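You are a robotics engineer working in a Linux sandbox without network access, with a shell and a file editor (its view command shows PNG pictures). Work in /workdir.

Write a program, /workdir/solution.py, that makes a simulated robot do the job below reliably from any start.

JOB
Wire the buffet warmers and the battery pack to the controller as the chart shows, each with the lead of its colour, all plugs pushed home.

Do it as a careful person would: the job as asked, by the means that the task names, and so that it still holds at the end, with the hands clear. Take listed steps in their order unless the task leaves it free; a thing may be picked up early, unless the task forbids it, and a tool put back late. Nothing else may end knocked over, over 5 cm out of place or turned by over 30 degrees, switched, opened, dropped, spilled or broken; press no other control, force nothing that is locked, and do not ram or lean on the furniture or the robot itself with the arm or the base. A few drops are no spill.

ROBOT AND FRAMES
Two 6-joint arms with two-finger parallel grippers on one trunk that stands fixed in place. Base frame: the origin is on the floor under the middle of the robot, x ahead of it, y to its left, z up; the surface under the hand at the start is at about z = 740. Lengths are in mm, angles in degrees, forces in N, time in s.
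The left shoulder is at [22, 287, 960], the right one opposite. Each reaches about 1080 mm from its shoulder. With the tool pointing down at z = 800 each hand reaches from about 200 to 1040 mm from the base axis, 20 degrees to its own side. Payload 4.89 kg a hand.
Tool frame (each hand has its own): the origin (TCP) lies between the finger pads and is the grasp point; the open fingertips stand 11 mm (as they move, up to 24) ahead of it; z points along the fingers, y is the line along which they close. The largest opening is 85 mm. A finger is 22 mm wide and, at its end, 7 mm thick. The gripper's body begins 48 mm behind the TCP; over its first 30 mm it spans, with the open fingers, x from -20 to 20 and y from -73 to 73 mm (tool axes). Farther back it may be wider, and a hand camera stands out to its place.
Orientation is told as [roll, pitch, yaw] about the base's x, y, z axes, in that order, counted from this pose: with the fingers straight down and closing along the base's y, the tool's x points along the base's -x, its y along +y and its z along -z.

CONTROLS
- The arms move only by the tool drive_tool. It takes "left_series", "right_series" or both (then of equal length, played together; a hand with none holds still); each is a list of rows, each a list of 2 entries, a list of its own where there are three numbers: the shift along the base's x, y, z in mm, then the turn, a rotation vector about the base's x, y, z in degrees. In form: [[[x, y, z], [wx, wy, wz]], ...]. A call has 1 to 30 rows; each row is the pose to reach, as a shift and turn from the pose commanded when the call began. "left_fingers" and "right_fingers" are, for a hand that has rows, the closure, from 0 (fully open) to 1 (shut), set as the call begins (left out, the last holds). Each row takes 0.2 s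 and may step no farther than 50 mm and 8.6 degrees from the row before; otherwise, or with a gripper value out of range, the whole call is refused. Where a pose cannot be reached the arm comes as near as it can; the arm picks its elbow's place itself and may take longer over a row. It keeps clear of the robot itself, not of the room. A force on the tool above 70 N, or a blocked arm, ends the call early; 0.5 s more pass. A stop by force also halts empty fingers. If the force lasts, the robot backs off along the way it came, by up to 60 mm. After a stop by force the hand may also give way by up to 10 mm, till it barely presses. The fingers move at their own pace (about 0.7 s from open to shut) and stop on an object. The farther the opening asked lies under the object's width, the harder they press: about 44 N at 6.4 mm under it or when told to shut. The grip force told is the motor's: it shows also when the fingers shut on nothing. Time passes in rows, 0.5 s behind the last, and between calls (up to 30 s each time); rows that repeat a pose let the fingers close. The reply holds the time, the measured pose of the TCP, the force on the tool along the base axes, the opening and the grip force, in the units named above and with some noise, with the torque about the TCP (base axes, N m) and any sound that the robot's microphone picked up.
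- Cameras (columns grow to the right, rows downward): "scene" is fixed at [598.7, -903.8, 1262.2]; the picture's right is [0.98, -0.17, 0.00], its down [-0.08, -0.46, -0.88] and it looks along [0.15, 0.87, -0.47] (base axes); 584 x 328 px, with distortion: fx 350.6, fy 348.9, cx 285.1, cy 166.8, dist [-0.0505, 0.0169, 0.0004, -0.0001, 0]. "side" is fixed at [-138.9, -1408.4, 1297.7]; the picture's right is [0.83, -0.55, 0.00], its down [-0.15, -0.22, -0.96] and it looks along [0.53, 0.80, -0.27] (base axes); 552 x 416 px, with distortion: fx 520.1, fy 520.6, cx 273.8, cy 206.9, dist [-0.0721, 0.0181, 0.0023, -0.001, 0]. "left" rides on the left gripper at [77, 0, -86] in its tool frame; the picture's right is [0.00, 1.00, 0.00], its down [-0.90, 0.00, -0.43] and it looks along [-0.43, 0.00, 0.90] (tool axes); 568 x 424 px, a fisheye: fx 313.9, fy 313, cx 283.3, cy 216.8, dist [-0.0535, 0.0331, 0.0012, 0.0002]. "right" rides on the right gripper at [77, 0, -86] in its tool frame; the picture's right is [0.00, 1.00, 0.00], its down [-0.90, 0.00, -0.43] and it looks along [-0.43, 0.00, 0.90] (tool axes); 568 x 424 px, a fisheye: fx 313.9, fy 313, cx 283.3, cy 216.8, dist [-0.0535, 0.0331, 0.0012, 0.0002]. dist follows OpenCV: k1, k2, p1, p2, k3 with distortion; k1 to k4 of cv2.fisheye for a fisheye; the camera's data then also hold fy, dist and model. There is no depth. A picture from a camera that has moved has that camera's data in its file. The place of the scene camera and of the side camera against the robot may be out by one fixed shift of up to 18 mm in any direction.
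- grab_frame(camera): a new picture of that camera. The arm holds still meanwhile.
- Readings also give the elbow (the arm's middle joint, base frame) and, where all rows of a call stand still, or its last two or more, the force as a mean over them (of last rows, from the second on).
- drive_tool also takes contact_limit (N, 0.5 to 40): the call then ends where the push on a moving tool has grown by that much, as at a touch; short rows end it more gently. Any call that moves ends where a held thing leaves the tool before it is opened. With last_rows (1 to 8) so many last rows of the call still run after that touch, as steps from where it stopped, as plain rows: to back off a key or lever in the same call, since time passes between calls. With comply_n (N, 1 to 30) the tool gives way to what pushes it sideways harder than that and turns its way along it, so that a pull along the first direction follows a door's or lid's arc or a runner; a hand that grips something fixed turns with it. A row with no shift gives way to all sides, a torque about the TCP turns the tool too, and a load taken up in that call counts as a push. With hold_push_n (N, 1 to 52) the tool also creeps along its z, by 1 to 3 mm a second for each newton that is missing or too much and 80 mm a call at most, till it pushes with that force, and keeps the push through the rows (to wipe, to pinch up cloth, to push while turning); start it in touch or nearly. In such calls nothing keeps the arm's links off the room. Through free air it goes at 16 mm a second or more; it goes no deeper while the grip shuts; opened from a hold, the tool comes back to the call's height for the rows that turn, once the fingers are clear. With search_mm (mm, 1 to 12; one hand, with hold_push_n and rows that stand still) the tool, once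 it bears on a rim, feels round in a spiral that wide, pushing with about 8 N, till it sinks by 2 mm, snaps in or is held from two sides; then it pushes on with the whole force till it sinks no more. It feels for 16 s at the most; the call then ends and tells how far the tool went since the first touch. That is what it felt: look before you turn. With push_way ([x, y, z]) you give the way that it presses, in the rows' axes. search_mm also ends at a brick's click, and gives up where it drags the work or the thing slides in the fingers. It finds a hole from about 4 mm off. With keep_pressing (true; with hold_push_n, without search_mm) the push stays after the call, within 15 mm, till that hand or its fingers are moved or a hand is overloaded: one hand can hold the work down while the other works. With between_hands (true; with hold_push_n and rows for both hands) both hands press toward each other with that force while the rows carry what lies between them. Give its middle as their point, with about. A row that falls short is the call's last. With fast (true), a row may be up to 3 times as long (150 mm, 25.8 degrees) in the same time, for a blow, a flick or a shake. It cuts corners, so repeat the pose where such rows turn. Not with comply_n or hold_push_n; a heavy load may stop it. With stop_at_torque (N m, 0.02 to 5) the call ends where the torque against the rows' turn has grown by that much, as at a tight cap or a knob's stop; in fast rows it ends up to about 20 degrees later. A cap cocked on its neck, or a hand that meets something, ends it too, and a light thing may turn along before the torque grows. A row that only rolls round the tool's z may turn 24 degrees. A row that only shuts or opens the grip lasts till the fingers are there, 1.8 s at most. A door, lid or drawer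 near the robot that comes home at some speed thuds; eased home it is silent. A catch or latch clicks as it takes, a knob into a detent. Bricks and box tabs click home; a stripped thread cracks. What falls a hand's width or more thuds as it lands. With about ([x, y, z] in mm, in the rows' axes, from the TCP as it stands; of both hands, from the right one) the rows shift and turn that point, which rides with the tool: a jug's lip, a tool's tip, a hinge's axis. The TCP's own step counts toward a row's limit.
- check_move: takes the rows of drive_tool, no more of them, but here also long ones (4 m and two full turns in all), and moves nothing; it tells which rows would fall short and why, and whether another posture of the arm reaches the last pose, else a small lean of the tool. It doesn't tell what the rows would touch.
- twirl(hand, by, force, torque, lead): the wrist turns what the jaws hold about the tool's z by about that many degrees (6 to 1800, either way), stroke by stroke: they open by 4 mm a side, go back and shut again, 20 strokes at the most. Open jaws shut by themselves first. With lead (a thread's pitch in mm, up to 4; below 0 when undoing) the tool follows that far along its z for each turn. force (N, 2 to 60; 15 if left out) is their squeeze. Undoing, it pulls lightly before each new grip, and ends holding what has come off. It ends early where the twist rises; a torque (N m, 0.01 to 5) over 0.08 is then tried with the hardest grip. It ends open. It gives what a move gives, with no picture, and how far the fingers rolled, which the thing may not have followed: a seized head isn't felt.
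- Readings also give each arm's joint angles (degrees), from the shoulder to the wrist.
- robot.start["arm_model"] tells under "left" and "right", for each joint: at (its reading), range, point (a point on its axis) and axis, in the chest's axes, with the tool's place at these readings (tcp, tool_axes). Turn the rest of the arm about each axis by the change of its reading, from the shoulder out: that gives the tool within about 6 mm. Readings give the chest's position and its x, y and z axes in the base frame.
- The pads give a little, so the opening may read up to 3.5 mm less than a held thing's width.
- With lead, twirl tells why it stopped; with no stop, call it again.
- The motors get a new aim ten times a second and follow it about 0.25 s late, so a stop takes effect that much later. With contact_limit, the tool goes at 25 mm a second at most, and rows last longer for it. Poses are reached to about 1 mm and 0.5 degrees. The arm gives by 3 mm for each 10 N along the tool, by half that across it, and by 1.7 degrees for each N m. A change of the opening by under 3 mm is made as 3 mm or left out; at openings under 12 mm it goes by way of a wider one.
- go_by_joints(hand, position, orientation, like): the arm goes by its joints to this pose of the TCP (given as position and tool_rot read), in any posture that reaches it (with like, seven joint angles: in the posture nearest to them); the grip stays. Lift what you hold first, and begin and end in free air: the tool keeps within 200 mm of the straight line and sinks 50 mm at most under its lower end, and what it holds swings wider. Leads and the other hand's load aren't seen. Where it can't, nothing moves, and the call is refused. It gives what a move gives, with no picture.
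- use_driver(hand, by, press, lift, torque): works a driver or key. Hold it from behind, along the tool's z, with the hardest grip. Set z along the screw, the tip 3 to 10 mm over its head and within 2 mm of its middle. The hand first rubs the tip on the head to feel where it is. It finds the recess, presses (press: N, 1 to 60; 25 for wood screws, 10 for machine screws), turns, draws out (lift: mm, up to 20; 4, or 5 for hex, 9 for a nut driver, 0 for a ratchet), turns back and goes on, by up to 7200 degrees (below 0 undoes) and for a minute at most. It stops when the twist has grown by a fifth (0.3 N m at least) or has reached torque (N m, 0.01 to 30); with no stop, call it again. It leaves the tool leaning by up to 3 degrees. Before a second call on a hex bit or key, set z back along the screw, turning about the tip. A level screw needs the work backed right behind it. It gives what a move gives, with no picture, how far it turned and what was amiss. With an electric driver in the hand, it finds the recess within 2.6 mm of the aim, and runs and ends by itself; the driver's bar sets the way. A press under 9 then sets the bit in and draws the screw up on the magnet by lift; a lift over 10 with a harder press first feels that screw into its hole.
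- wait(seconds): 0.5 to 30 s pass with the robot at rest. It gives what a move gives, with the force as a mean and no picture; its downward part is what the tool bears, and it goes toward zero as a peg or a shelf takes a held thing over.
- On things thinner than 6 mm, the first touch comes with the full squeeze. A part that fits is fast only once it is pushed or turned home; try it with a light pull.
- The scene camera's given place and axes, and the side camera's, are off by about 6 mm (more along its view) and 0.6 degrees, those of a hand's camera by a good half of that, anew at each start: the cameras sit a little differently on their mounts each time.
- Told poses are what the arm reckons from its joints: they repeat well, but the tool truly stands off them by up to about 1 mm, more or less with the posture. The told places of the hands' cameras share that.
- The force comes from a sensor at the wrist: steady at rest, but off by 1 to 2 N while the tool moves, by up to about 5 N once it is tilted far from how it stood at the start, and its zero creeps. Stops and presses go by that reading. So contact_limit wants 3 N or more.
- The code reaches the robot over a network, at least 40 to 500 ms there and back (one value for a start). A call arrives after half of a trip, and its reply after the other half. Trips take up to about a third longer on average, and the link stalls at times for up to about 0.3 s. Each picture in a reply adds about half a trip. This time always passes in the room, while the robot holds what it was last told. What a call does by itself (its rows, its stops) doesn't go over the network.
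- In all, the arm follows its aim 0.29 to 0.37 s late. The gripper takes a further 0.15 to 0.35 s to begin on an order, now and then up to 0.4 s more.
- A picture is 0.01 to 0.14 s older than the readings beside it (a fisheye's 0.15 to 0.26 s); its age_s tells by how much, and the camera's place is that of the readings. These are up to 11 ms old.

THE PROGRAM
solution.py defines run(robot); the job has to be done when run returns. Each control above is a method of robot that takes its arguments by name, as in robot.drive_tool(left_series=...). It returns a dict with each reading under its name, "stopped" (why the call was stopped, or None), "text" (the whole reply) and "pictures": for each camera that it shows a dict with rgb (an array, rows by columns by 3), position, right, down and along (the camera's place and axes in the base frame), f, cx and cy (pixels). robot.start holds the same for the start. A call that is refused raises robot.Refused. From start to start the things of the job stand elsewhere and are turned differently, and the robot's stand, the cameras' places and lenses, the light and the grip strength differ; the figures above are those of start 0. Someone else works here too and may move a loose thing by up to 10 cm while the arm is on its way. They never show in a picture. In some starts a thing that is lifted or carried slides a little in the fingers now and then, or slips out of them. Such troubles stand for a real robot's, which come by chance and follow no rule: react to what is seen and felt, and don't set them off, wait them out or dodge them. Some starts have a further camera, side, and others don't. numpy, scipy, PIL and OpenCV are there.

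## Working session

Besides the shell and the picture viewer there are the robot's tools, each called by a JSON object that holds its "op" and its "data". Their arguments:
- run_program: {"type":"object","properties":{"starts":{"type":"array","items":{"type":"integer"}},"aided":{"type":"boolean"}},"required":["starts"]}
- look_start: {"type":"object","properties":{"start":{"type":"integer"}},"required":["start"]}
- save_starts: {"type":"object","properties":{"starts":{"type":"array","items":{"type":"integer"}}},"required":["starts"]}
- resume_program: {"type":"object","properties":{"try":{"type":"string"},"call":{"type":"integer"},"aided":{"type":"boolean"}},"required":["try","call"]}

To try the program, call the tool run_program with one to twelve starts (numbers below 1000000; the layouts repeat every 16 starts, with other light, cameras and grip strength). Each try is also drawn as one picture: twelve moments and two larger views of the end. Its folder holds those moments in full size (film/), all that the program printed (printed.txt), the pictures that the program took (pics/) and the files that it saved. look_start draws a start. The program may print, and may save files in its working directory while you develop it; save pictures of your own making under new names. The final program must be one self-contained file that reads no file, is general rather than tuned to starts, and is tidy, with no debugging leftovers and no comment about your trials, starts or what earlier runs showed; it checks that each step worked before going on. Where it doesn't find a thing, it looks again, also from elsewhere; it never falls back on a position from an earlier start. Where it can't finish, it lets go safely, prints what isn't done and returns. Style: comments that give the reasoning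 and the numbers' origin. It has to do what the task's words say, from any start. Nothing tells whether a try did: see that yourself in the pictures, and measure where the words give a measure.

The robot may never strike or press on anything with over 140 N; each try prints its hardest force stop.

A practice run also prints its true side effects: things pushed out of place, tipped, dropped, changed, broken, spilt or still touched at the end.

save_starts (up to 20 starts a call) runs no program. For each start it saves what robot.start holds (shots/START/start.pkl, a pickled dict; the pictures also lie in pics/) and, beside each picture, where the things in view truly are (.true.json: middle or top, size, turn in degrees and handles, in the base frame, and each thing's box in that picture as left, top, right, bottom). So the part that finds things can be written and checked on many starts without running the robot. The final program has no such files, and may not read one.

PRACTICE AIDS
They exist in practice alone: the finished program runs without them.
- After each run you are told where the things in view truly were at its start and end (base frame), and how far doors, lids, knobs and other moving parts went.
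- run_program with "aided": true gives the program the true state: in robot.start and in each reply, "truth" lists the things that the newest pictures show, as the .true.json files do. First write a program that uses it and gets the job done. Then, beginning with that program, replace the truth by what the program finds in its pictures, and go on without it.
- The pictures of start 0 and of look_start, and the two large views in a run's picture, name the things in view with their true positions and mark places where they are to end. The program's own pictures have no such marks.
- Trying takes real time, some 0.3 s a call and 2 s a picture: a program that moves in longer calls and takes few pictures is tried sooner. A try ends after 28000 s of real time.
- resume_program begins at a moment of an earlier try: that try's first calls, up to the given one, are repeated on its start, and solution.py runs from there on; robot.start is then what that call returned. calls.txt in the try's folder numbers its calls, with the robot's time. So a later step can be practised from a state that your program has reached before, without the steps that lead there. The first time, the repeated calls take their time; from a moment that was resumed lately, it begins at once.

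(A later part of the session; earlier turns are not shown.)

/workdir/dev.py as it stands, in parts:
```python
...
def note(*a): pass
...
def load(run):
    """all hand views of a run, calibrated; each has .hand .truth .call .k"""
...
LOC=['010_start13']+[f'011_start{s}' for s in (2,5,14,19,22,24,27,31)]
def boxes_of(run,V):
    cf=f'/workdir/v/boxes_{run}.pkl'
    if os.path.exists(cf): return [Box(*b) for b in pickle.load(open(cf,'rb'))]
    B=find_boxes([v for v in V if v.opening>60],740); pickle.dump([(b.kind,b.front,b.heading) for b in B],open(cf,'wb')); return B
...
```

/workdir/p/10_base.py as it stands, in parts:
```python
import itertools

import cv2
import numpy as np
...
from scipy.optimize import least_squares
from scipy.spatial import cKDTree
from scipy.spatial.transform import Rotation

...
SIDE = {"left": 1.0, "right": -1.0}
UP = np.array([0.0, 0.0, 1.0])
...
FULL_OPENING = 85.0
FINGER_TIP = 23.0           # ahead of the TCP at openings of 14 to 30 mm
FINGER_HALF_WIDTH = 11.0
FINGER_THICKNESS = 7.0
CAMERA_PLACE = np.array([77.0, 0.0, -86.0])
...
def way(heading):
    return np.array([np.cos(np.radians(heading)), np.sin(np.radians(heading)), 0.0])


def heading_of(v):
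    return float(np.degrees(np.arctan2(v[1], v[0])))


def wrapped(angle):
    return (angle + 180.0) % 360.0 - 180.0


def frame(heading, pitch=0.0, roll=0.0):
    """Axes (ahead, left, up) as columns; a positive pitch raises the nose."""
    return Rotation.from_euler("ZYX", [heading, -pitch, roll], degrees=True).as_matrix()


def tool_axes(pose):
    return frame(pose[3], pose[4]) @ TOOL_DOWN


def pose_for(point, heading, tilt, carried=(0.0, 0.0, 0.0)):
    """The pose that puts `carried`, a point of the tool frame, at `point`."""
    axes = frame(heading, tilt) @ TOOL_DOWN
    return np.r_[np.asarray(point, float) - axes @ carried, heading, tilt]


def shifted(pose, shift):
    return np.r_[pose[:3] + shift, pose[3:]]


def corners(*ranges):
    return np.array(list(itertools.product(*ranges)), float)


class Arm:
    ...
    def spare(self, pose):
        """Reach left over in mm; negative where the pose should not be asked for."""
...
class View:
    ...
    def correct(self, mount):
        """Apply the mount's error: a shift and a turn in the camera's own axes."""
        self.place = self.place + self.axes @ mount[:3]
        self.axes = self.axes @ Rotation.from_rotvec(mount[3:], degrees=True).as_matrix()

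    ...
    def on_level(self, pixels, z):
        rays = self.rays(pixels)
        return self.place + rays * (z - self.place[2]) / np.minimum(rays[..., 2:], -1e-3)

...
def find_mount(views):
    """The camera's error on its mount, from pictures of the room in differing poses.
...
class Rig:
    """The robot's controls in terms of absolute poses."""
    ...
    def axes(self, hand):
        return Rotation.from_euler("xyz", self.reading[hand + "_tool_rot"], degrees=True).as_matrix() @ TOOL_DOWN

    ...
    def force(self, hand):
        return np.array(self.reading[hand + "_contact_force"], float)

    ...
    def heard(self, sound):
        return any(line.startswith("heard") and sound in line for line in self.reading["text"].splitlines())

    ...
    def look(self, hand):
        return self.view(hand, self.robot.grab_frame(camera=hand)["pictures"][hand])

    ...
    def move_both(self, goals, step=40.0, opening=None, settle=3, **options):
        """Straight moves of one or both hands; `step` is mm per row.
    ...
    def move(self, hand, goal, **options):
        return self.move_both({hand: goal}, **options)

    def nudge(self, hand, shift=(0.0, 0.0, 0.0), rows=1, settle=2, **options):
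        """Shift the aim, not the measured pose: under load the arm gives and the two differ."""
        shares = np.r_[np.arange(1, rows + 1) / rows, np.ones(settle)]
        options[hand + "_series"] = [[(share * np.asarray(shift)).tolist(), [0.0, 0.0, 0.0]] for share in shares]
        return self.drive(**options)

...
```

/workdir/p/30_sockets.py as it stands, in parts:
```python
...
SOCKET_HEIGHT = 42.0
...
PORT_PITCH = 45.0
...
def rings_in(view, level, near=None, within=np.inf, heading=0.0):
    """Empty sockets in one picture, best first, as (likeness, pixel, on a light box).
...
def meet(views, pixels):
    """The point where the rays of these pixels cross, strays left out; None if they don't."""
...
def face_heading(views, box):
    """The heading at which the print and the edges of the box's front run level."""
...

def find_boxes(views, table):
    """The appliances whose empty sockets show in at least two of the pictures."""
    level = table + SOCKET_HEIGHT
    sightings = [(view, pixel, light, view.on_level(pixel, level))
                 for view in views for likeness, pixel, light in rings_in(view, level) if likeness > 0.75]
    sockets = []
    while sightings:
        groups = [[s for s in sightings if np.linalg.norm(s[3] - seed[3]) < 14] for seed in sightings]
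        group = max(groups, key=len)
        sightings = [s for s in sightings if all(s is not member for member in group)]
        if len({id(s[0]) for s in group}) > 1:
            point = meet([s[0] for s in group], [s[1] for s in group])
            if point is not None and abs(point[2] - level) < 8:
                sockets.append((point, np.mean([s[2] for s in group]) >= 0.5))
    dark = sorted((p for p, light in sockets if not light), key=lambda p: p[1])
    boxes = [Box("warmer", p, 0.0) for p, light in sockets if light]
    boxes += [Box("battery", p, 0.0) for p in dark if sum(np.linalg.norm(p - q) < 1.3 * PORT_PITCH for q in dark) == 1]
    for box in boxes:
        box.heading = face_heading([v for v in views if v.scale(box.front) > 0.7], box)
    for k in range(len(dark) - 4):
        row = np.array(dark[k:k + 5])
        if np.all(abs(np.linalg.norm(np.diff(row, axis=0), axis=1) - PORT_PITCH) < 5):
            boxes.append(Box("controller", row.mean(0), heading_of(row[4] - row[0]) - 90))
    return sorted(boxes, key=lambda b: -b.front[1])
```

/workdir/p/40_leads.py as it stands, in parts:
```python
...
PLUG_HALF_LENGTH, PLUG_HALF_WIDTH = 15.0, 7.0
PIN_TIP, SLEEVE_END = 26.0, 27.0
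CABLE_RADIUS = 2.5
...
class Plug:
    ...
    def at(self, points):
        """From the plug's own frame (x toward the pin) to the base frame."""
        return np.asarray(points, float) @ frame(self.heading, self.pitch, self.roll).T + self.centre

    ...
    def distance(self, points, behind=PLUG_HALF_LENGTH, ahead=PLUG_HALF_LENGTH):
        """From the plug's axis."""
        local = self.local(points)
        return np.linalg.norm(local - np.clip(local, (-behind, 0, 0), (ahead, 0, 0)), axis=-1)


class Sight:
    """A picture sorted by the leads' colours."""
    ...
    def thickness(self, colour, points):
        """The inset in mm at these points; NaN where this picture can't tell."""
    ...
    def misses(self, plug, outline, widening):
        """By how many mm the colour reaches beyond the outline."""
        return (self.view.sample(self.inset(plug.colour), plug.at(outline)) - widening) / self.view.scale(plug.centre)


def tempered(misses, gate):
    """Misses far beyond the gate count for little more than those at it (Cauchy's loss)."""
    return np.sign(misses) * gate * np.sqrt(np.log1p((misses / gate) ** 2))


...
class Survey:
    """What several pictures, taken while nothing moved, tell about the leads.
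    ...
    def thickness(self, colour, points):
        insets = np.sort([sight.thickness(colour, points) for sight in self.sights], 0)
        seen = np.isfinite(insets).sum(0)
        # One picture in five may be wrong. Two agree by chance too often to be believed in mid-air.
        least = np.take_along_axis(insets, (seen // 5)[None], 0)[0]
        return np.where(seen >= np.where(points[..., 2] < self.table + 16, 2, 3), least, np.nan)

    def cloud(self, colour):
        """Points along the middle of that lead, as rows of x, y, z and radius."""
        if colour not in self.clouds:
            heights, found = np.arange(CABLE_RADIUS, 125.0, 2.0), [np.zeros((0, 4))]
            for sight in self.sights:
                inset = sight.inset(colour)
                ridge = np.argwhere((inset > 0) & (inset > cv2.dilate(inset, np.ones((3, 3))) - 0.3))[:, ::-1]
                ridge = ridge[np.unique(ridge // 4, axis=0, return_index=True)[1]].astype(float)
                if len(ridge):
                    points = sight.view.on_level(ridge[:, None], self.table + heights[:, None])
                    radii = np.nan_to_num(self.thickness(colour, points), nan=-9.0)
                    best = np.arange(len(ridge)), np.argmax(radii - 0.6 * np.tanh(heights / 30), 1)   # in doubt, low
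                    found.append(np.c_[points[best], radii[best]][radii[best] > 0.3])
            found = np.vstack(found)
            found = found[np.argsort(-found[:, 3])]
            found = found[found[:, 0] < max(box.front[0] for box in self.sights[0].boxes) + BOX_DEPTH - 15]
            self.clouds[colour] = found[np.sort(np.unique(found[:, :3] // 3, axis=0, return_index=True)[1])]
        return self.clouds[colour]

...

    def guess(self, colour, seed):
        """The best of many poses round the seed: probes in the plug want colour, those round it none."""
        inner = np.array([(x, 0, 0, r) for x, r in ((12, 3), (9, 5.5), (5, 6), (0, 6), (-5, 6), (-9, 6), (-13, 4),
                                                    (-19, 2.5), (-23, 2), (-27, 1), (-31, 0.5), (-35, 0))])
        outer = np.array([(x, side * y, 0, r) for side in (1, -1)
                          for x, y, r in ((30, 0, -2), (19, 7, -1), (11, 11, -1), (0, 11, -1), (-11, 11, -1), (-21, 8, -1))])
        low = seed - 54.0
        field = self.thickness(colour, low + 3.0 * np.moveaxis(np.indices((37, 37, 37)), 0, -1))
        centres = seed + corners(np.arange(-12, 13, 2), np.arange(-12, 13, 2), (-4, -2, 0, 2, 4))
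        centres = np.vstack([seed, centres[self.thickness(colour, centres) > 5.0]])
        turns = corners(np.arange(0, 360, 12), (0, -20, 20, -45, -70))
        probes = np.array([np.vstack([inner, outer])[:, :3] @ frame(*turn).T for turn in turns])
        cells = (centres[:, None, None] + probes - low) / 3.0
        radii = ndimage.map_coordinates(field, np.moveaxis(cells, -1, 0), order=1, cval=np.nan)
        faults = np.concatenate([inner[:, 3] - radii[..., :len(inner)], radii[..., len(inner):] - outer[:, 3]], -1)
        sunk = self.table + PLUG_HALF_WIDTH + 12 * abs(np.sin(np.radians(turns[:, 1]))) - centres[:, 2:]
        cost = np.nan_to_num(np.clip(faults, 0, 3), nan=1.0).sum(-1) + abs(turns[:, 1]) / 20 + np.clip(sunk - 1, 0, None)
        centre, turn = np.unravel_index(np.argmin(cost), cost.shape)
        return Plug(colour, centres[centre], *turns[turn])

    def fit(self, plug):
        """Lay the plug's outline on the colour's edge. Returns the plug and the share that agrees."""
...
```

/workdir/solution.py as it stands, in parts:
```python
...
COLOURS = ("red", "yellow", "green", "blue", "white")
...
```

View /workdir/v/a.png

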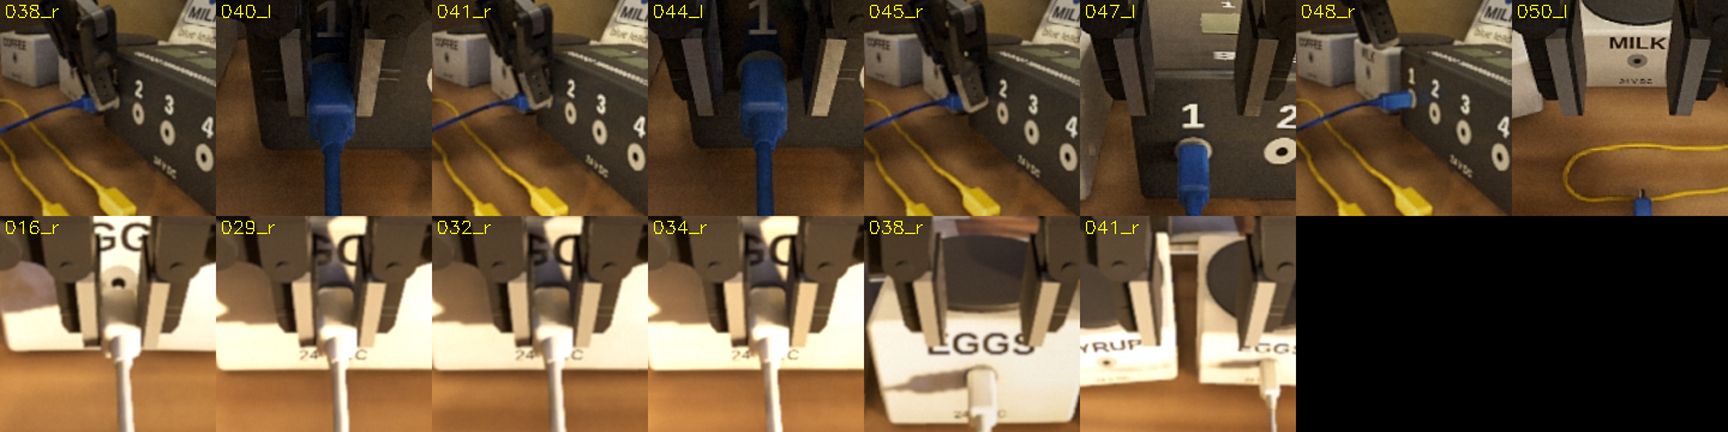

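```bash
cd /workdir && python - <<'E'
s=open('p/10_base.py').read()
s=s.replace('''import itertools
''','''import itertools
from collections import Counter, namedtuple
''',1)
s=s.replace('''from scipy.spatial import cKDTree
''','''from scipy.sparse.csgraph import connected_components, dijkstra
from scipy.spatial import cKDTree
''')
open('p/10_base.py','w').write(s)

s=open('p/40_leads.py').read()
s=s.replace('''            self.clouds[colour] = found[np.sort(np.unique(found[:, :3] // 3, axis=0, return_index=True)[1])]
''','''            found = found[np.sort(np.unique(found[:, :3] // 3, axis=0, return_index=True)[1])]
            pieces = connected_components(links(found, 8.0))[1]
            self.clouds[colour] = found[np.bincount(pieces)[pieces] > 11]      # crumbs are pins and tinted shadows
''')
s=s.replace('''def tempered(''','''def links(cloud, within):
    """Graph of the distances between neighbouring points."""
    tree = cKDTree(cloud[:, :3])
    return tree.sparse_distance_matrix(tree, within, output_type="coo_matrix")


def tempered(''')
s=s.replace('''    def guess(self, colour, seed):''','''    def clutter(self):
        return np.vstack([self.cloud(colour) for colour in COLOURS])

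    def guess(self, colour, seed):''')
open('p/40_leads.py','w').write(s)

s=open('p/30_sockets.py').read()
a=s.index('def find_boxes')
s=s[:a]+'''def empty_sockets(views, table):
    """The rings that show in at least two of the pictures, as (point, on a light box)."""
    level = table + SOCKET_HEIGHT
    sightings = [(view, pixel, light, view.on_level(pixel, level))
                 for view in views for likeness, pixel, light in rings_in(view, level) if likeness > 0.7]
    sockets = []
    while sightings:
        groups = [[s for s in sightings if np.linalg.norm(s[3] - seed[3]) < 14] for seed in sightings]
        group = max(groups, key=len)
        sightings = [s for s in sightings if all(s is not member for member in group)]
        if len({id(s[0]) for s in group}) > 1:
            point = meet([s[0] for s in group], [s[1] for s in group])
            if point is not None and abs(point[2] - level) < 8:
                sockets.append((point, np.mean([s[2] for s in group]) >= 0.5))
    return sockets


def find_boxes(views, table):
    """The appliances from left to right, found by their sockets while all are empty."""
    sockets = empty_sockets(views, table)
'''+s[s.index('    dark = sorted(('):]
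open('p/30_sockets.py','w').write(s)
E
cat > p/60_grasp.py <<'E'


# ---------------------------------------------------------------- choosing a grip

# `lean` is the hand's tilt once the held thing lies level. From 10 degrees on the links
# clear the top edge of a box; a greater lean reaches farther but lowers the camera.
PLUGGING_LEANS = (15.0, 10.0, 20.0, 26.0)
Grip = namedtuple("Grip", "cost hand pose opening lean plug on_cable")


def hand_shape(opening):
    """Points on the outside of the fingers, their links, the palm and the camera (tool frame)."""
    gap = opening / 2
    profile = np.array([(FINGER_HALF_WIDTH, gap + FINGER_THICKNESS, FINGER_TIP), (FINGER_HALF_WIDTH, gap + 15, 0),
                        (19, gap + 33, -26), (20, 66, -66), (38, 66, -80)])
    profile = np.linspace(profile[:-1], profile[1:], 4).reshape(-1, 1, 3)
    camera = CAMERA_PLACE + corners((-30, -10, 10, 25), (-22, 0, 22), (18,))
    return np.vstack([(profile * corners((-1, 0, 1), (-1, -0.5, 0, 0.5, 1), (1,))).reshape(-1, 3), camera])


def grip_pose(point, heading, tilt, floor):
    """The fingers' middle line runs through the point, their lowest corner is at `floor`."""
    lean = np.radians(tilt)
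    beyond = (point[2] - floor - FINGER_HALF_WIDTH * abs(np.sin(lean))) / np.cos(lean)
    return pose_for(point, heading, tilt, (0.0, 0.0, FINGER_TIP - beyond))


def fouling(pose, opening, clutter):
    """How deep (mm) other leads reach under or between the fingers on their way down; negative if clear."""
    local = (clutter[:, :3] - pose[:3]) @ tool_axes(pose)
    depths = clutter[:, 3] + np.min([FINGER_HALF_WIDTH - abs(local[:, 0]),
                                     opening / 2 + FINGER_THICKNESS - abs(local[:, 1]), FINGER_TIP - local[:, 2]], 0)
    return np.sort(np.r_[depths, -5.0, -5.0])[-2]       # a single point may be a stray


def clutter_round(survey, piece, behind, ahead, radius):
    """The leads near a piece of lead, without that piece."""
    clutter = survey.clutter()
    clutter = clutter[(piece.distance(clutter[:, :3], behind, ahead) > radius) & (piece.distance(clutter[:, :3]) < 70)]
    return np.c_[clutter[:, :3], np.maximum(clutter[:, 3], CABLE_RADIUS)]


def plug_grips(survey, plug):
    """Ways to take a plug by its body. The costs rank them: 0 is the plain grip, 10 a doubtful one."""
    clutter = clutter_round(survey, plug, SLEEVE_END + 8, PIN_TIP, 8.5)
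    facings = [(0, lean, rank * 0.3) for rank, lean in enumerate(PLUGGING_LEANS)]
    facings += [(turn, lean, 0.5 + abs(lean) / 30) for turn in (0, 180) for lean in (0.0, -14.0, 14.0, -28.0, 32.0)]
    alongs = ((-1.0, 0.0), (-6.0, 1.0), (2.0, 1.0), (-11.0, 4.0))
    jaws = ((26.0, 0.0, 0.0), (20.0, 0.0, 1.0), (22.0, 4.5, 2.5))      # the last stays above a cable beside the plug
    for (turn, lean, a), (along, b), (opening, rise, c) in itertools.product(facings, alongs, jaws):
        point, tilt = plug.at((along, 0, 0)), lean + (-plug.pitch if turn else plug.pitch)
        if abs(tilt) < 40:
            pose = grip_pose(point, plug.heading + turn, tilt, max(survey.table + 1.8, point[2] - 8.0) + rise)
            cost = a + b + c + 1.5 * max(fouling(pose, opening, clutter) + 1.0, 0.0)
            yield Grip(cost, None, pose, opening, lean, plug, False)


def cable_grips(survey, colour, end):
    """Ways to take the cable, the nearer along it to the point `end` the better."""
    cloud = survey.cloud(colour)
    runs = dijkstra(links(cloud, 18.0), indices=np.argmin(np.linalg.norm(cloud[:, :3] - end, axis=1)))
    for k in np.unique(cloud[:, :3] // 12, axis=0, return_index=True)[1]:
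        near = cloud[np.linalg.norm(cloud[:, :3] - cloud[k, :3], axis=1) < 16]
        if runs[k] > 220 or len(near) < 7 or near[:, 3].max() > 4.5:
            continue
        middle = near[:, :3].mean(0)
        along = np.linalg.svd(near[:, :3] - middle)[2][0]
        along *= np.sign(along @ (end - middle))
        piece = Plug(colour, middle, heading_of(along), np.degrees(np.arcsin(along[2])))
        clutter = clutter_round(survey, piece, 40.0, 40.0, 7.0)
        for turn, tilt in itertools.product((0, 180), (0.0, -15.0, 15.0)):
            pose = grip_pose(middle, piece.heading + turn, tilt, max(survey.table + 0.8, middle[2] - 11.0))
            cost = 3 + runs[k] / 40 + abs(tilt) / 8 + abs(piece.pitch) / 20 + 1.5 * max(fouling(pose, 18.0, clutter) + 1.0, 0.0)
            yield Grip(cost, None, pose, 18.0, tilt, Plug(colour, end, piece.heading), True)
E
cat > p/70_job.py <<'E'


# ---------------------------------------------------------------- the job

TABLE = 740.0               # as the task tells; the sockets' height then refines it
TRAVEL_HEIGHT = 150.0       # of the TCP over the table: a held plug passes 25 mm over the tallest box
SEATED = 16.0               # from a box's front to the middle of a plug that is home

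# First looks, for the left hand (the right one mirrors them): over the table, with the
# large turns that the calibration of the camera's mount needs.
FIRST_LOOKS = ((690, 340, 930, 0, 35), (690, 140, 930, 0, 35), (760, 190, 930, -70, 10), (780, 150, 1000, 0, 0),
               (640, 300, 1000, 0, 0), (760, 260, 930, 70, 10), (700, 440, 930, 0, 30), (700, 200, 1060, -15, 50))
REST = (480, 520, 1000, 0, 0)


def mirrored(pose, hand):
    return np.array(pose, float) * (1, SIDE[hand], 1, SIDE[hand], 1)


class Socket:
    def __init__(self, name, colour, box, offset=0.0):
        self.name, self.colour, self.box, self.offset, self.filled = name, colour, box, offset, False

    def point(self, before=0.0):
        return self.box.socket(self.offset) - before * way(self.box.heading)

    def put(self, point, heading):
        """The socket was found here: its box has moved with it."""
        self.box.heading = heading
        self.box.front[:2] += (point - self.point())[:2]


class Wiring:
    def __init__(self, robot):
        self.rig, self.table = Rig(robot), TABLE
        self.boxes, self.sockets = [], []
        self.last_seen = {}             # where each colour's free plugs lay
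        self.near_edge = 0.0            # the table is known to reach this close
        self.setbacks, self.failed = Counter(), []

    # ------------------------------------------------------------ getting about

    def travel(self, hand, goal, **options):
        """Up, across and down, with the other hand out of the way."""
        rig, level = self.rig, self.table + TRAVEL_HEIGHT
        other = HANDS[1 - HANDS.index(hand)]
        if np.linalg.norm(rig.place(other) - mirrored(REST, other)[:3]) > 20:
            self.rise(other)
            rig.move(other, mirrored(REST, other), settle=0)
        self.rise(hand, options.get("step", 30.0))
        if goal[2] > level - 5:
            return rig.move(hand, goal, **options)
        above = shifted(goal, UP * (level - goal[2]))
        return rig.move(hand, above, **{**options, "settle": 0}) and rig.move(hand, goal, **{**options, "step": 20.0})

    def rise(self, hand, step=30.0):
        pose = self.rig.pose(hand)
        if pose[2] < self.table + TRAVEL_HEIGHT - 8:
            self.rig.move(hand, shifted(pose, UP * (self.table + TRAVEL_HEIGHT - pose[2])), step=step, settle=0)

    def reaches(self, hand, pose):
        arm = self.rig.arms[hand]
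        return min(arm.spare(pose), arm.spare(shifted(pose, UP * 120))) > 0

    def room(self, pose, opening):
        """The hand's distance from the boxes and from the plugs that stick out of them."""
        points = hand_shape(opening) @ tool_axes(pose).T + pose[:3]
        gaps = [box.distance(points).min() for box in self.boxes]
        points[:, 2] = np.maximum(points[:, 2], self.table + SOCKET_HEIGHT)     # it comes down past them
        return min(gaps + [Plug(s.colour, s.point(SEATED), s.box.heading).distance(points).min() - PLUG_HALF_WIDTH
                           for s in self.sockets if s.filled])

    def open_sockets(self, colour):
        return [socket for socket in self.sockets if socket.colour == colour and not socket.filled]

    def serves(self, hand, socket, lean):
        """Whether the hand can push a plug home there, also if the box gives way a little."""
        return self.reaches(hand, pose_for(socket.point(), socket.box.heading, lean, (0, 0, FINGER_TIP - 2)))

    # ------------------------------------------------------------ looking

    def survey(self, views):
        return Survey([Sight(view, self.boxes, self.table) for view in views], self.table)

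    def look_at(self, point, turn=0.0):
        """Three pictures of a place, from the corners of a triangle over it."""
        hand = min(HANDS, key=lambda h: np.linalg.norm(point - self.rig.arms[h].base)
                   + 0.15 * np.linalg.norm(point - self.rig.place(h)))
        arm, views = self.rig.arms[hand], []
        heading, height = heading_of(point - arm.base) / 2 + turn, TRAVEL_HEIGHT - CAMERA_PLACE[2]
        for back, aside in ((175.0, 0.0), (50.0, 85.0), (50.0, -85.0)):
            for farther in np.arange(back, back + 300, 10):
                eye = np.r_[point[:2], self.table + height] - farther * way(heading) + aside * way(heading + 90)
                tilt = max(0.0, np.degrees(np.arctan2(farther, height)) - 16.0)
                pose = pose_for(eye, heading, tilt, CAMERA_PLACE)
                if arm.spare(pose) > 0:
                    break
            self.travel(hand, pose, opening=FULL_OPENING)
            views.append(self.rig.look(hand))
        return views

    def free_plugs(self, survey, colour):
        seats = [s.point(SEATED) for s in self.sockets if s.colour == colour and s.filled]
        return [plug for plug in survey.plugs(colour) if all(np.linalg.norm(plug.centre - seat) > 22 for seat in seats)]

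    def stations(self):
        """Places in front of the row of boxes that together show the whole table."""
        return [self.boxes[k].front - (110, 0, 0) for k in range(len(self.boxes))]

    def find_lead(self, colour):
        """A fresh survey that shows a free plug of the lead, and those plugs."""
        places = self.last_seen[colour]
        start = places[0] if places else self.open_sockets(colour)[0].point()
        for place in places + sorted(self.stations(), key=lambda p: np.linalg.norm(p - start)):
            survey = self.survey(self.look_at(place))
            plugs = self.free_plugs(survey, colour)
            if plugs and min(np.linalg.norm((plug.centre - place)[:2]) for plug in plugs) > 90:
                survey = self.survey(self.look_at(plugs[0].centre))
                plugs = self.free_plugs(survey, colour)
            note('find', colour, place, *[np.r_[p.centre, p.heading, p.pitch, p.roll, p.agreement * 100] for p in plugs])
            if plugs:
                self.last_seen[colour] = [plug.centre for plug in plugs]
                return survey, plugs
        return None, []

    def take_stock(self):
        rig, views = self.rig, {hand: [] for hand in HANDS}
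        for pose in FIRST_LOOKS:
            rig.move_both({hand: mirrored(pose, hand) for hand in HANDS})
            for hand in HANDS:
                views[hand].append(rig.look(hand))
        for hand in HANDS:
            rig.mounts[hand], error = find_mount(views[hand])
            note('mount', hand, rig.mounts[hand], error)
            for view in views[hand]:
                view.correct(rig.mounts[hand])
        overhead = [views[hand][k] for hand in HANDS for k in range(2, 7)]
        views = views["left"] + views["right"]
        self.boxes = find_boxes(views, self.table)
        note('boxes', *[(b.kind, np.round(b.front, 1).tolist(), round(float(b.heading), 1)) for b in self.boxes])
        self.table = float(np.median([box.front[2] for box in self.boxes])) - SOCKET_HEIGHT
        for box in self.boxes:
            box.front[2] = self.table + SOCKET_HEIGHT
        assert len(self.boxes) == 6
        for port, (colour, k) in enumerate((("blue", 1), ("red", 0), ("yellow", 4), ("green", 3), ("white", 5))):
            self.sockets += [Socket(f"port {port + 1}", colour, self.boxes[2], (2 - port) * PORT_PITCH), Socket(f"box {k}", colour, self.boxes[k])]
        survey = self.survey(overhead)
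        self.last_seen = {colour: [plug.centre for plug in survey.plugs(colour)] for colour in COLOURS}
        note('seen', {c: np.round(p).tolist() for c, p in self.last_seen.items()})
        self.near_edge = min(point[0] for points in self.last_seen.values() for point in points)

    # ------------------------------------------------------------ planning

    def usable(self, grips):
        """The grips that fit between the boxes, once for each hand that reaches them, cheapest first."""
        found = []
        for grip in grips:
            room = self.room(grip.pose, grip.opening)
            if room > 3:
                tried = sum(np.linalg.norm(grip.pose[:3] - pose[:3]) < 14 for pose in self.failed)
                cost = grip.cost + 3.0 * tried + max(8.0 - room, 0.0) / 3
                found += [grip._replace(hand=hand, cost=cost) for hand in HANDS if self.reaches(hand, grip.pose)]
        return sorted(found, key=lambda grip: grip.cost)

    def plan(self, survey, plugs):
        """The best grip, with its socket; with None where the plug must first be laid elsewhere."""
        colour, options = plugs[0].colour, []
        sockets = self.open_sockets(colour)
        for plug in plugs:
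            # The plug nearer to the boxes goes first, as its neighbour would be dragged toward them.
            late = min(box.distance(plug.centre) for box in self.boxes) / 40
            leftward = sum((plug.centre - other.centre) @ way(plug.heading + 90) for other in plugs)
            for grip in self.usable(plug_grips(survey, plug)):
                options.append((grip.cost + late + 5.0, grip, None))
                for socket in sockets:
                    if grip.lean in PLUGGING_LEANS and self.serves(grip.hand, socket, grip.lean):
                        # The left plug takes the left socket, so that the cable doesn't cross itself.
                        crossed = leftward * sum(socket.point()[1] - other.point()[1] for other in sockets) < 0
                        across = -SIDE[grip.hand] * (socket.point()[1] + plug.centre[1]) / 2000
                        options.append((grip.cost + late + 2.0 * crossed + across, grip, socket))
            if min((cost for cost, grip, _ in options if grip.plug is plug), default=np.inf) > late + 7:
                options += [(grip.cost + late + 5.0, grip, None) for grip in self.usable(cable_grips(survey, colour, plug.centre))]
        return [option[1:] for option in sorted(options, key=lambda option: option[0])]

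    def free_spot(self, survey, grip):
        """The hand's pose that lays the plug where it can be taken properly, or None."""
        plug = grip.plug
        sockets = self.open_sockets(plug.colour)
        tether = [s.point(60.0) for s in self.sockets if s.colour == plug.colour and s.filled]
        clutter = np.vstack([survey.cloud(colour) for colour in COLOURS if colour != plug.colour]
                            + [np.r_[other.centre, 14.0] for other in survey.plugs(plug.colour) if other.distance(plug.centre) > 5])
        clutter[:, 2] = self.table + PLUG_HALF_WIDTH
        carried = (plug.centre - grip.pose[:3]) @ tool_axes(grip.pose)
        spots = []
        for x, y, heading in corners(np.arange(self.near_edge + 15, self.near_edge + 200, 15),
                                     plug.centre[1] + np.arange(-400, 401, 20), np.arange(-100, 101, 25)):
            spot = Plug(plug.colour, (x, y, self.table + PLUG_HALF_WIDTH), heading)
            shift = np.linalg.norm(spot.centre - plug.centre)
            # The lead is known to span its two sockets, and no more.
            if shift > 40 and all(np.linalg.norm(spot.centre - t) < max(np.linalg.norm(sockets[0].point() - t), 200) for t in tether):
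                gap = np.min(spot.distance(clutter[:, :3]) - clutter[:, 3], initial=35.0)
                seen = np.isfinite(survey.thickness(plug.colour, spot.centre[None])[0]) if gap > 25 else True
                spots.append((shift / 100 + abs(wrapped(heading - plug.heading)) / 60 - min(gap, 35 if seen else 22) / 4, spot))
        for _, spot in sorted(spots, key=lambda s: s[0]):
            pose = pose_for(spot.centre + UP, grip.pose[3] + spot.heading - plug.heading, grip.lean, carried)
            if grip.on_cable:
                pose[2] = self.table + FINGER_TIP + 8.0
            again = grip_pose(spot.centre, spot.heading, PLUGGING_LEANS[2], self.table)
            if (self.reaches(grip.hand, pose) and min(self.room(pose, 30.0), self.room(again, 30.0)) > 25
                    and any(self.rig.arms[hand].spare(again) > 50 and self.serves(hand, socket, PLUGGING_LEANS[-1])
                            for hand in HANDS for socket in sockets)):
                return pose
        return None

    # ------------------------------------------------------------ handling

    def pick(self, survey, grip):
        """Take hold. Returns the plug as it lay when the jaws closed, or None."""
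        rig, hand, pose, plug = self.rig, grip.hand, grip.pose, grip.plug
        self.travel(hand, shifted(pose, UP * 45), opening=grip.opening)
        if not grip.on_cable:
            sight = Sight(rig.look(hand), self.boxes, self.table)
            outline = sight.outline(plug)
            if len(outline) > 10 and np.median(abs(sight.misses(plug, outline, 0.0))) > 3:
                note('moved?', np.median(abs(sight.misses(plug, outline, 0.0))))
                return None
            plug, _ = Survey(survey.sights + [sight], self.table).fit(plug)
            note('refit', np.r_[plug.centre, plug.heading, plug.pitch, plug.roll])
            if plug.centre[2] < self.table + PLUG_HALF_WIDTH + 2 and abs(plug.pitch) < 4:
                plug = Plug(plug.colour, np.r_[plug.centre[:2], self.table + PLUG_HALF_WIDTH], plug.heading)
            pose = pose + np.r_[(plug.centre - grip.plug.centre)[:2], 0.0, wrapped(plug.heading - grip.plug.heading), 0.0]
        if not rig.move(hand, pose, step=4.0, settle=1, contact_limit=7.0):
            rig.move(hand, shifted(rig.pose(hand), UP * 1.2), settle=1)
        if rig.place(hand)[2] < pose[2] + 7 and rig.grip(hand, 0.0) > 1.0:
            return plug
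        self.let_go(hand, grip.opening)
        return None

    def let_go(self, hand, opening=26.0):
        self.rig.grip(hand, opening)
        self.rig.move(hand, shifted(self.rig.pose(hand), -35 * self.rig.axes(hand)[:, 2]), step=12.0, settle=0)
        self.rise(hand)

    def lay_down(self, hand, pose):
        self.travel(hand, shifted(pose, UP * 25), step=20.0, settle=0)
        self.rig.move(hand, pose, step=4.0, settle=1, contact_limit=6.0)
        self.let_go(hand)

    def plug_in(self, hand, plug, socket):
        rig = self.rig
        lean = rig.pose(hand)[4] - plug.pitch
        carried = (plug.centre - rig.place(hand)) @ rig.axes(hand) * (1, 0, 1)
        note('carried', carried, lean)
        for aside in (32.0, -32.0):
            heading = socket.box.heading
            self.travel(hand, pose_for(socket.point(55.0) + aside * way(heading + 90) + 85 * UP, heading, lean, carried), step=20.0)
            view = rig.look(hand)
            rings = rings_in(view, self.table + SOCKET_HEIGHT, socket.point(), 15.0, heading)
            if rings:
                point = view.on_level(rings[0][1], self.table + SOCKET_HEIGHT)
                note('ring', rings[0][0] * 100, point - socket.point(), heading, face_heading([view], socket.box))
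                socket.put(point, heading)
        rig.move(hand, pose_for(socket.point(PIN_TIP + 22) + 25 * UP, heading, lean, carried), step=15.0)
        rig.look(hand)
        rig.move(hand, pose_for(socket.point(PIN_TIP + 5), heading, lean, carried), step=8.0, settle=2)
        rig.nudge(hand, settle=4, hold_push_n=35.0, push_way=way(heading).tolist(), search_mm=5.0)
        home = rig.heard("snap")
        centre = rig.place(hand) + rig.axes(hand) @ carried
        note('PUSHED', socket.name, home, (centre - socket.point(SEATED)) @ frame(heading))
        rig.nudge(hand, 0.25 * (rig.force(hand) @ way(heading)) * way(heading))
        if home:
            socket.put(rig.place(hand) + rig.axes(hand) @ carried + SEATED * way(heading), heading)
        socket.filled = True
        self.let_go(hand)
        return home

    def advance(self, colour):
        survey, plugs = self.find_lead(colour)
        if not plugs:
            return False
        for grip, socket in self.plan(survey, plugs)[:8]:
            spot = None if socket else self.free_spot(survey, grip)
            if socket or spot is not None:
                break
        else:
            note('no plan')
            return False
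        note('PLAN', colour, grip.hand, grip.cost, grip.pose, grip.opening, grip.lean, 'cable' * grip.on_cable, socket.name if socket else spot)
        plug = self.pick(survey, grip)
        if plug is None:
            self.failed.append(grip.pose)
            return False
        self.last_seen[colour] = [other.centre for other in plugs if other.distance(grip.plug.centre) > 5]
        if socket is None:
            self.lay_down(grip.hand, spot)
            self.last_seen[colour].insert(0, spot[:3])
            return False
        return self.plug_in(grip.hand, plug, socket)


def run(robot):
    job = Wiring(robot)
    job.take_stock()
    order = ("red", "blue", "green", "white", "yellow")
    for _ in range(22):
        todo = [c for c in order if job.open_sockets(c)]
        if not todo:
            break
        colour = min(todo, key=lambda c: job.setbacks[c] // 3)
        if not job.advance(colour):
            job.setbacks[colour] += 1
    for k in (1, 3):
        job.look_at(job.stations()[k])
E
cat > build.sh <<'E'
cd /workdir; cat p/[0-9]*.py p/dev_footer.py > solution.py && python -c "import solution"
E
cat > t14.py <<'E'
from dev import *
for run in LOC[:4]:
    V,c,r=load(run); B=boxes_of(run,V)
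    class R: start=c[0][2]
    J=Wiring(R); J.boxes=B
    for port, (colour, k) in enumerate((("blue", 1), ("red", 0), ("yellow", 4), ("green", 3), ("white", 5))):
        J.sockets += [Socket(f"port {port + 1}", colour, B[2], (2 - port) * PORT_PITCH), Socket(f"box {k}", colour, B[k])]
    t0=time.time(); S=J.survey(V[4:12]); print(run,[len(S.plugs(c)) for c in COLOURS],time.time()-t0)
    J.near_edge=min(p.centre[0] for c in COLOURS for p in S.plugs(c))
    for i,col in enumerate(('yellow','blue','white','red','green')):
        t0=time.time(); S=J.survey(V[16+4*i:19+4*i]); P=J.plan(S,S.plugs(col)); g,s=P[0]; t1=time.time()
        print(' ',col,len(P),g.hand,round(g.cost,1),g.pose,g.opening,g.on_cable,s and s.name,J.free_spot(S,g),'%.1f %.1f'%(t1-t0,time.time()-t1))
E
sh build.sh && python t14.py
```

```text
010_start13 [2, 2, 2, 2, 2] 2.116487741470337
  yellow 510 right 0.0 [761.3  63.4 767.  -65.1  17.6] 26.0 False box 4 [721.6  63.  766.7 -75.   15. ] 0.6 2.4
  blue 648 left 2.5 [695.8 222.1 773.2 -92.   15.3] 22.0 False box 1 [ 679.4  141.9  769.6 -100.    15. ] 0.6 1.9
  white 864 right 0.0 [755.3 -76.9 766.7  63.5  13.5] 26.0 False box 5 [ 749.3 -116.6  766.9   50.    15. ] 0.6 2.4
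  red 480 right 1.0 [ 674.5 -301.7  766.8   53.1   14.4] 20.0 False port 2 [ 674.1 -341.6  768.2   50.    15. ] 0.6 2.3
  green 480 right 0.0 [654.4 -11.3 766.9  65.5  15.5] 26.0 False box 3 [661.6 -51.5 767.7  75.   15. ] 0.4 2.1
011_start2 [2, 2, 2, 2, 1] 1.9373323917388916
  yellow 816 left 0.0 [802.8  46.5 766.9 -62.   15.2] 26.0 False port 3 [814.4 -34.3 768.2 -50.   15. ] 0.6 1.9
  blue 629 left 0.0 [702.1 239.9 766.9 -63.1  15.5] 26.0 False box 1 [696.9 280.2 768.6 -75.   15. ] 0.6 2.0
  white 153 right 0.5 [ 807.2 -132.9  765.   104.8    1.1] 26.0 False None [ 758.7 -132.6  766.1  100.     0. ] 0.5 2.2
  red 432 right 0.0 [ 742.7 -203.5  767.1  115.7   18.4] 26.0 False None [ 709.4 -141.6  768.5   50.    15. ] 0.6 1.8
  green 768 right 0.0 [807.3 103.3 766.9  63.   15.9] 26.0 False box 3 [842.8  86.5 768.   25.   15. ] 0.6 2.0
011_start5 [2, 2, 2, 2, 2] 2.0854227542877197
  yellow 800 right 0.0 [782.5 -33.3 766.7 -72.9  13.2] 26.0 False port 3 [747.3  27.3 768.  -75.   15. ] 0.6 2.0
  blue 811 left 0.0 [641.9 177.4 766.9 -72.6  16.1] 26.0 False port 1 [657.3  97.1 768.3 -75.   15. ] 0.6 2.4
  white 132 left 1.0 [ 773.4 -114.9  766.7  106.1  -13.2] 26.0 False None [703.4 -74.5 766.4 100.  -14. ] 0.5 2.3
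  red 528 right 0.0 [ 698.2 -248.5  767.1  117.2   18.1] 26.0 False port 2 [ 705.1 -308.2  768.6  100.    15. ] 0.6 1.8
  green 984 right 0.0 [ 689.1 -110.3  766.9   72.    15.7] 26.0 False box 3 [ 687.4 -150.2  767.4   75.    15. ] 0.7 1.4
011_start14 [2, 2, 2, 2, 2] 2.1677393913269043
  yellow 778 left 0.0 [795.4  29.2 766.8 -81.3  13.8] 26.0 False port 3 [808.1 -10.6 767.3 -75.   15. ] 0.6 2.1
  blue 540 left 0.0 [794.1 282.7 767.  -85.   16.3] 26.0 False box 1 [808.1 242.1 767.6 -75.   15. ] 0.6 2.2
  white 447 right 0.8 [ 839.5 -104.3  767.2   62.2   21.3] 26.0 False box 5 [ 789.6 -163.   767.    50.    20. ] 0.5 2.3
  red 1314 right 4.4 [ 713.2 -204.9  763.8   84.4    0. ] 18.0 True None [769.5 -43.8 771.   75.    0. ] 0.9 2.0
  green 856 right 1.9 [775.2 113.3 767.3 114.9  28.2] 26.0 False box 3 [752.5  32.8 768.1 100.   26. ] 0.6 2.1
```

{"op": "run_program", "data": {"starts": [0], "aided": true}}

```text
start 0: the program ran to its end; ended at 1320 s after 839 calls; force stops 0; side effects: none; picture: runs/012_start0/film.png
truly, at the start (base frame, mm): red lead middle [657.0, -436.0, 743.0]; red plug middle [672.0, -291.0, 747.0], turned 22.0 degrees; red plug middle [712.0, -301.0, 747.0], turned 62.0 degrees; blue lead middle [687.0, 319.0, 743.0]; blue plug middle [707.0, 175.0, 747.0], turned 93.0 degrees; blue plug middle [747.0, 187.0, 747.0], turned 97.0 degrees; yellow lead middle [814.0, 118.0, 743.0]; yellow plug middle [805.0, -49.0, 747.0], turned 82.0 degrees; yellow plug middle [847.0, -46.0, 747.0], turned 122.0 degrees; green lead middle [735.0, -79.0, 743.0]; green plug middle [700.0, 31.0, 747.0], turned 132.0 degrees; green plug middle [741.0, 41.0, 747.0], turned 104.0 degrees; white lead middle [770.0, -287.0, 743.0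]; white plug middle [772.0, -118.0, 747.0], turned -128.0 degrees; white plug middle [809.0, -138.0, 747.0], turned 40.0 degrees; battery pack middle [897.0, -487.0, 791.0], turned -79.0 degrees
truly, at the end (base frame, mm): red lead middle [697.0, -82.0, 721.0]; red plug middle [604.0, -114.0, 544.0], turned -46.0 degrees; red plug middle [885.0, 26.0, 781.0], turned -25.0 degrees; blue lead middle [746.0, 136.0, 757.0]; blue plug middle [885.0, 72.0, 781.0], turned -178.0 degrees; blue plug middle [886.0, 188.0, 782.0], turned -104.0 degrees; yellow lead middle [755.0, -185.0, 758.0]; yellow plug middle [885.0, -357.0, 782.0], turned 90.0 degrees; yellow plug middle [882.0, -17.0, 783.0], turned 25.0 degrees; green lead middle [780.0, -153.0, 763.0]; green plug middle [886.0, -63.0, 782.0], turned -54.0 degrees; green plug middle [885.0, -216.0, 781.0], turned 4.0 degrees; white lead middle [777.0, -268.0, 756.0]; white plug middle [835.0, -144.0, 753.0], turned -31.0 degrees; white plug middle [879.0, -490.0, 782.0], turned 90.0 degrees; egg warmer middle [961.0, -358.0, 781.0], turned -90.0 degrees
```

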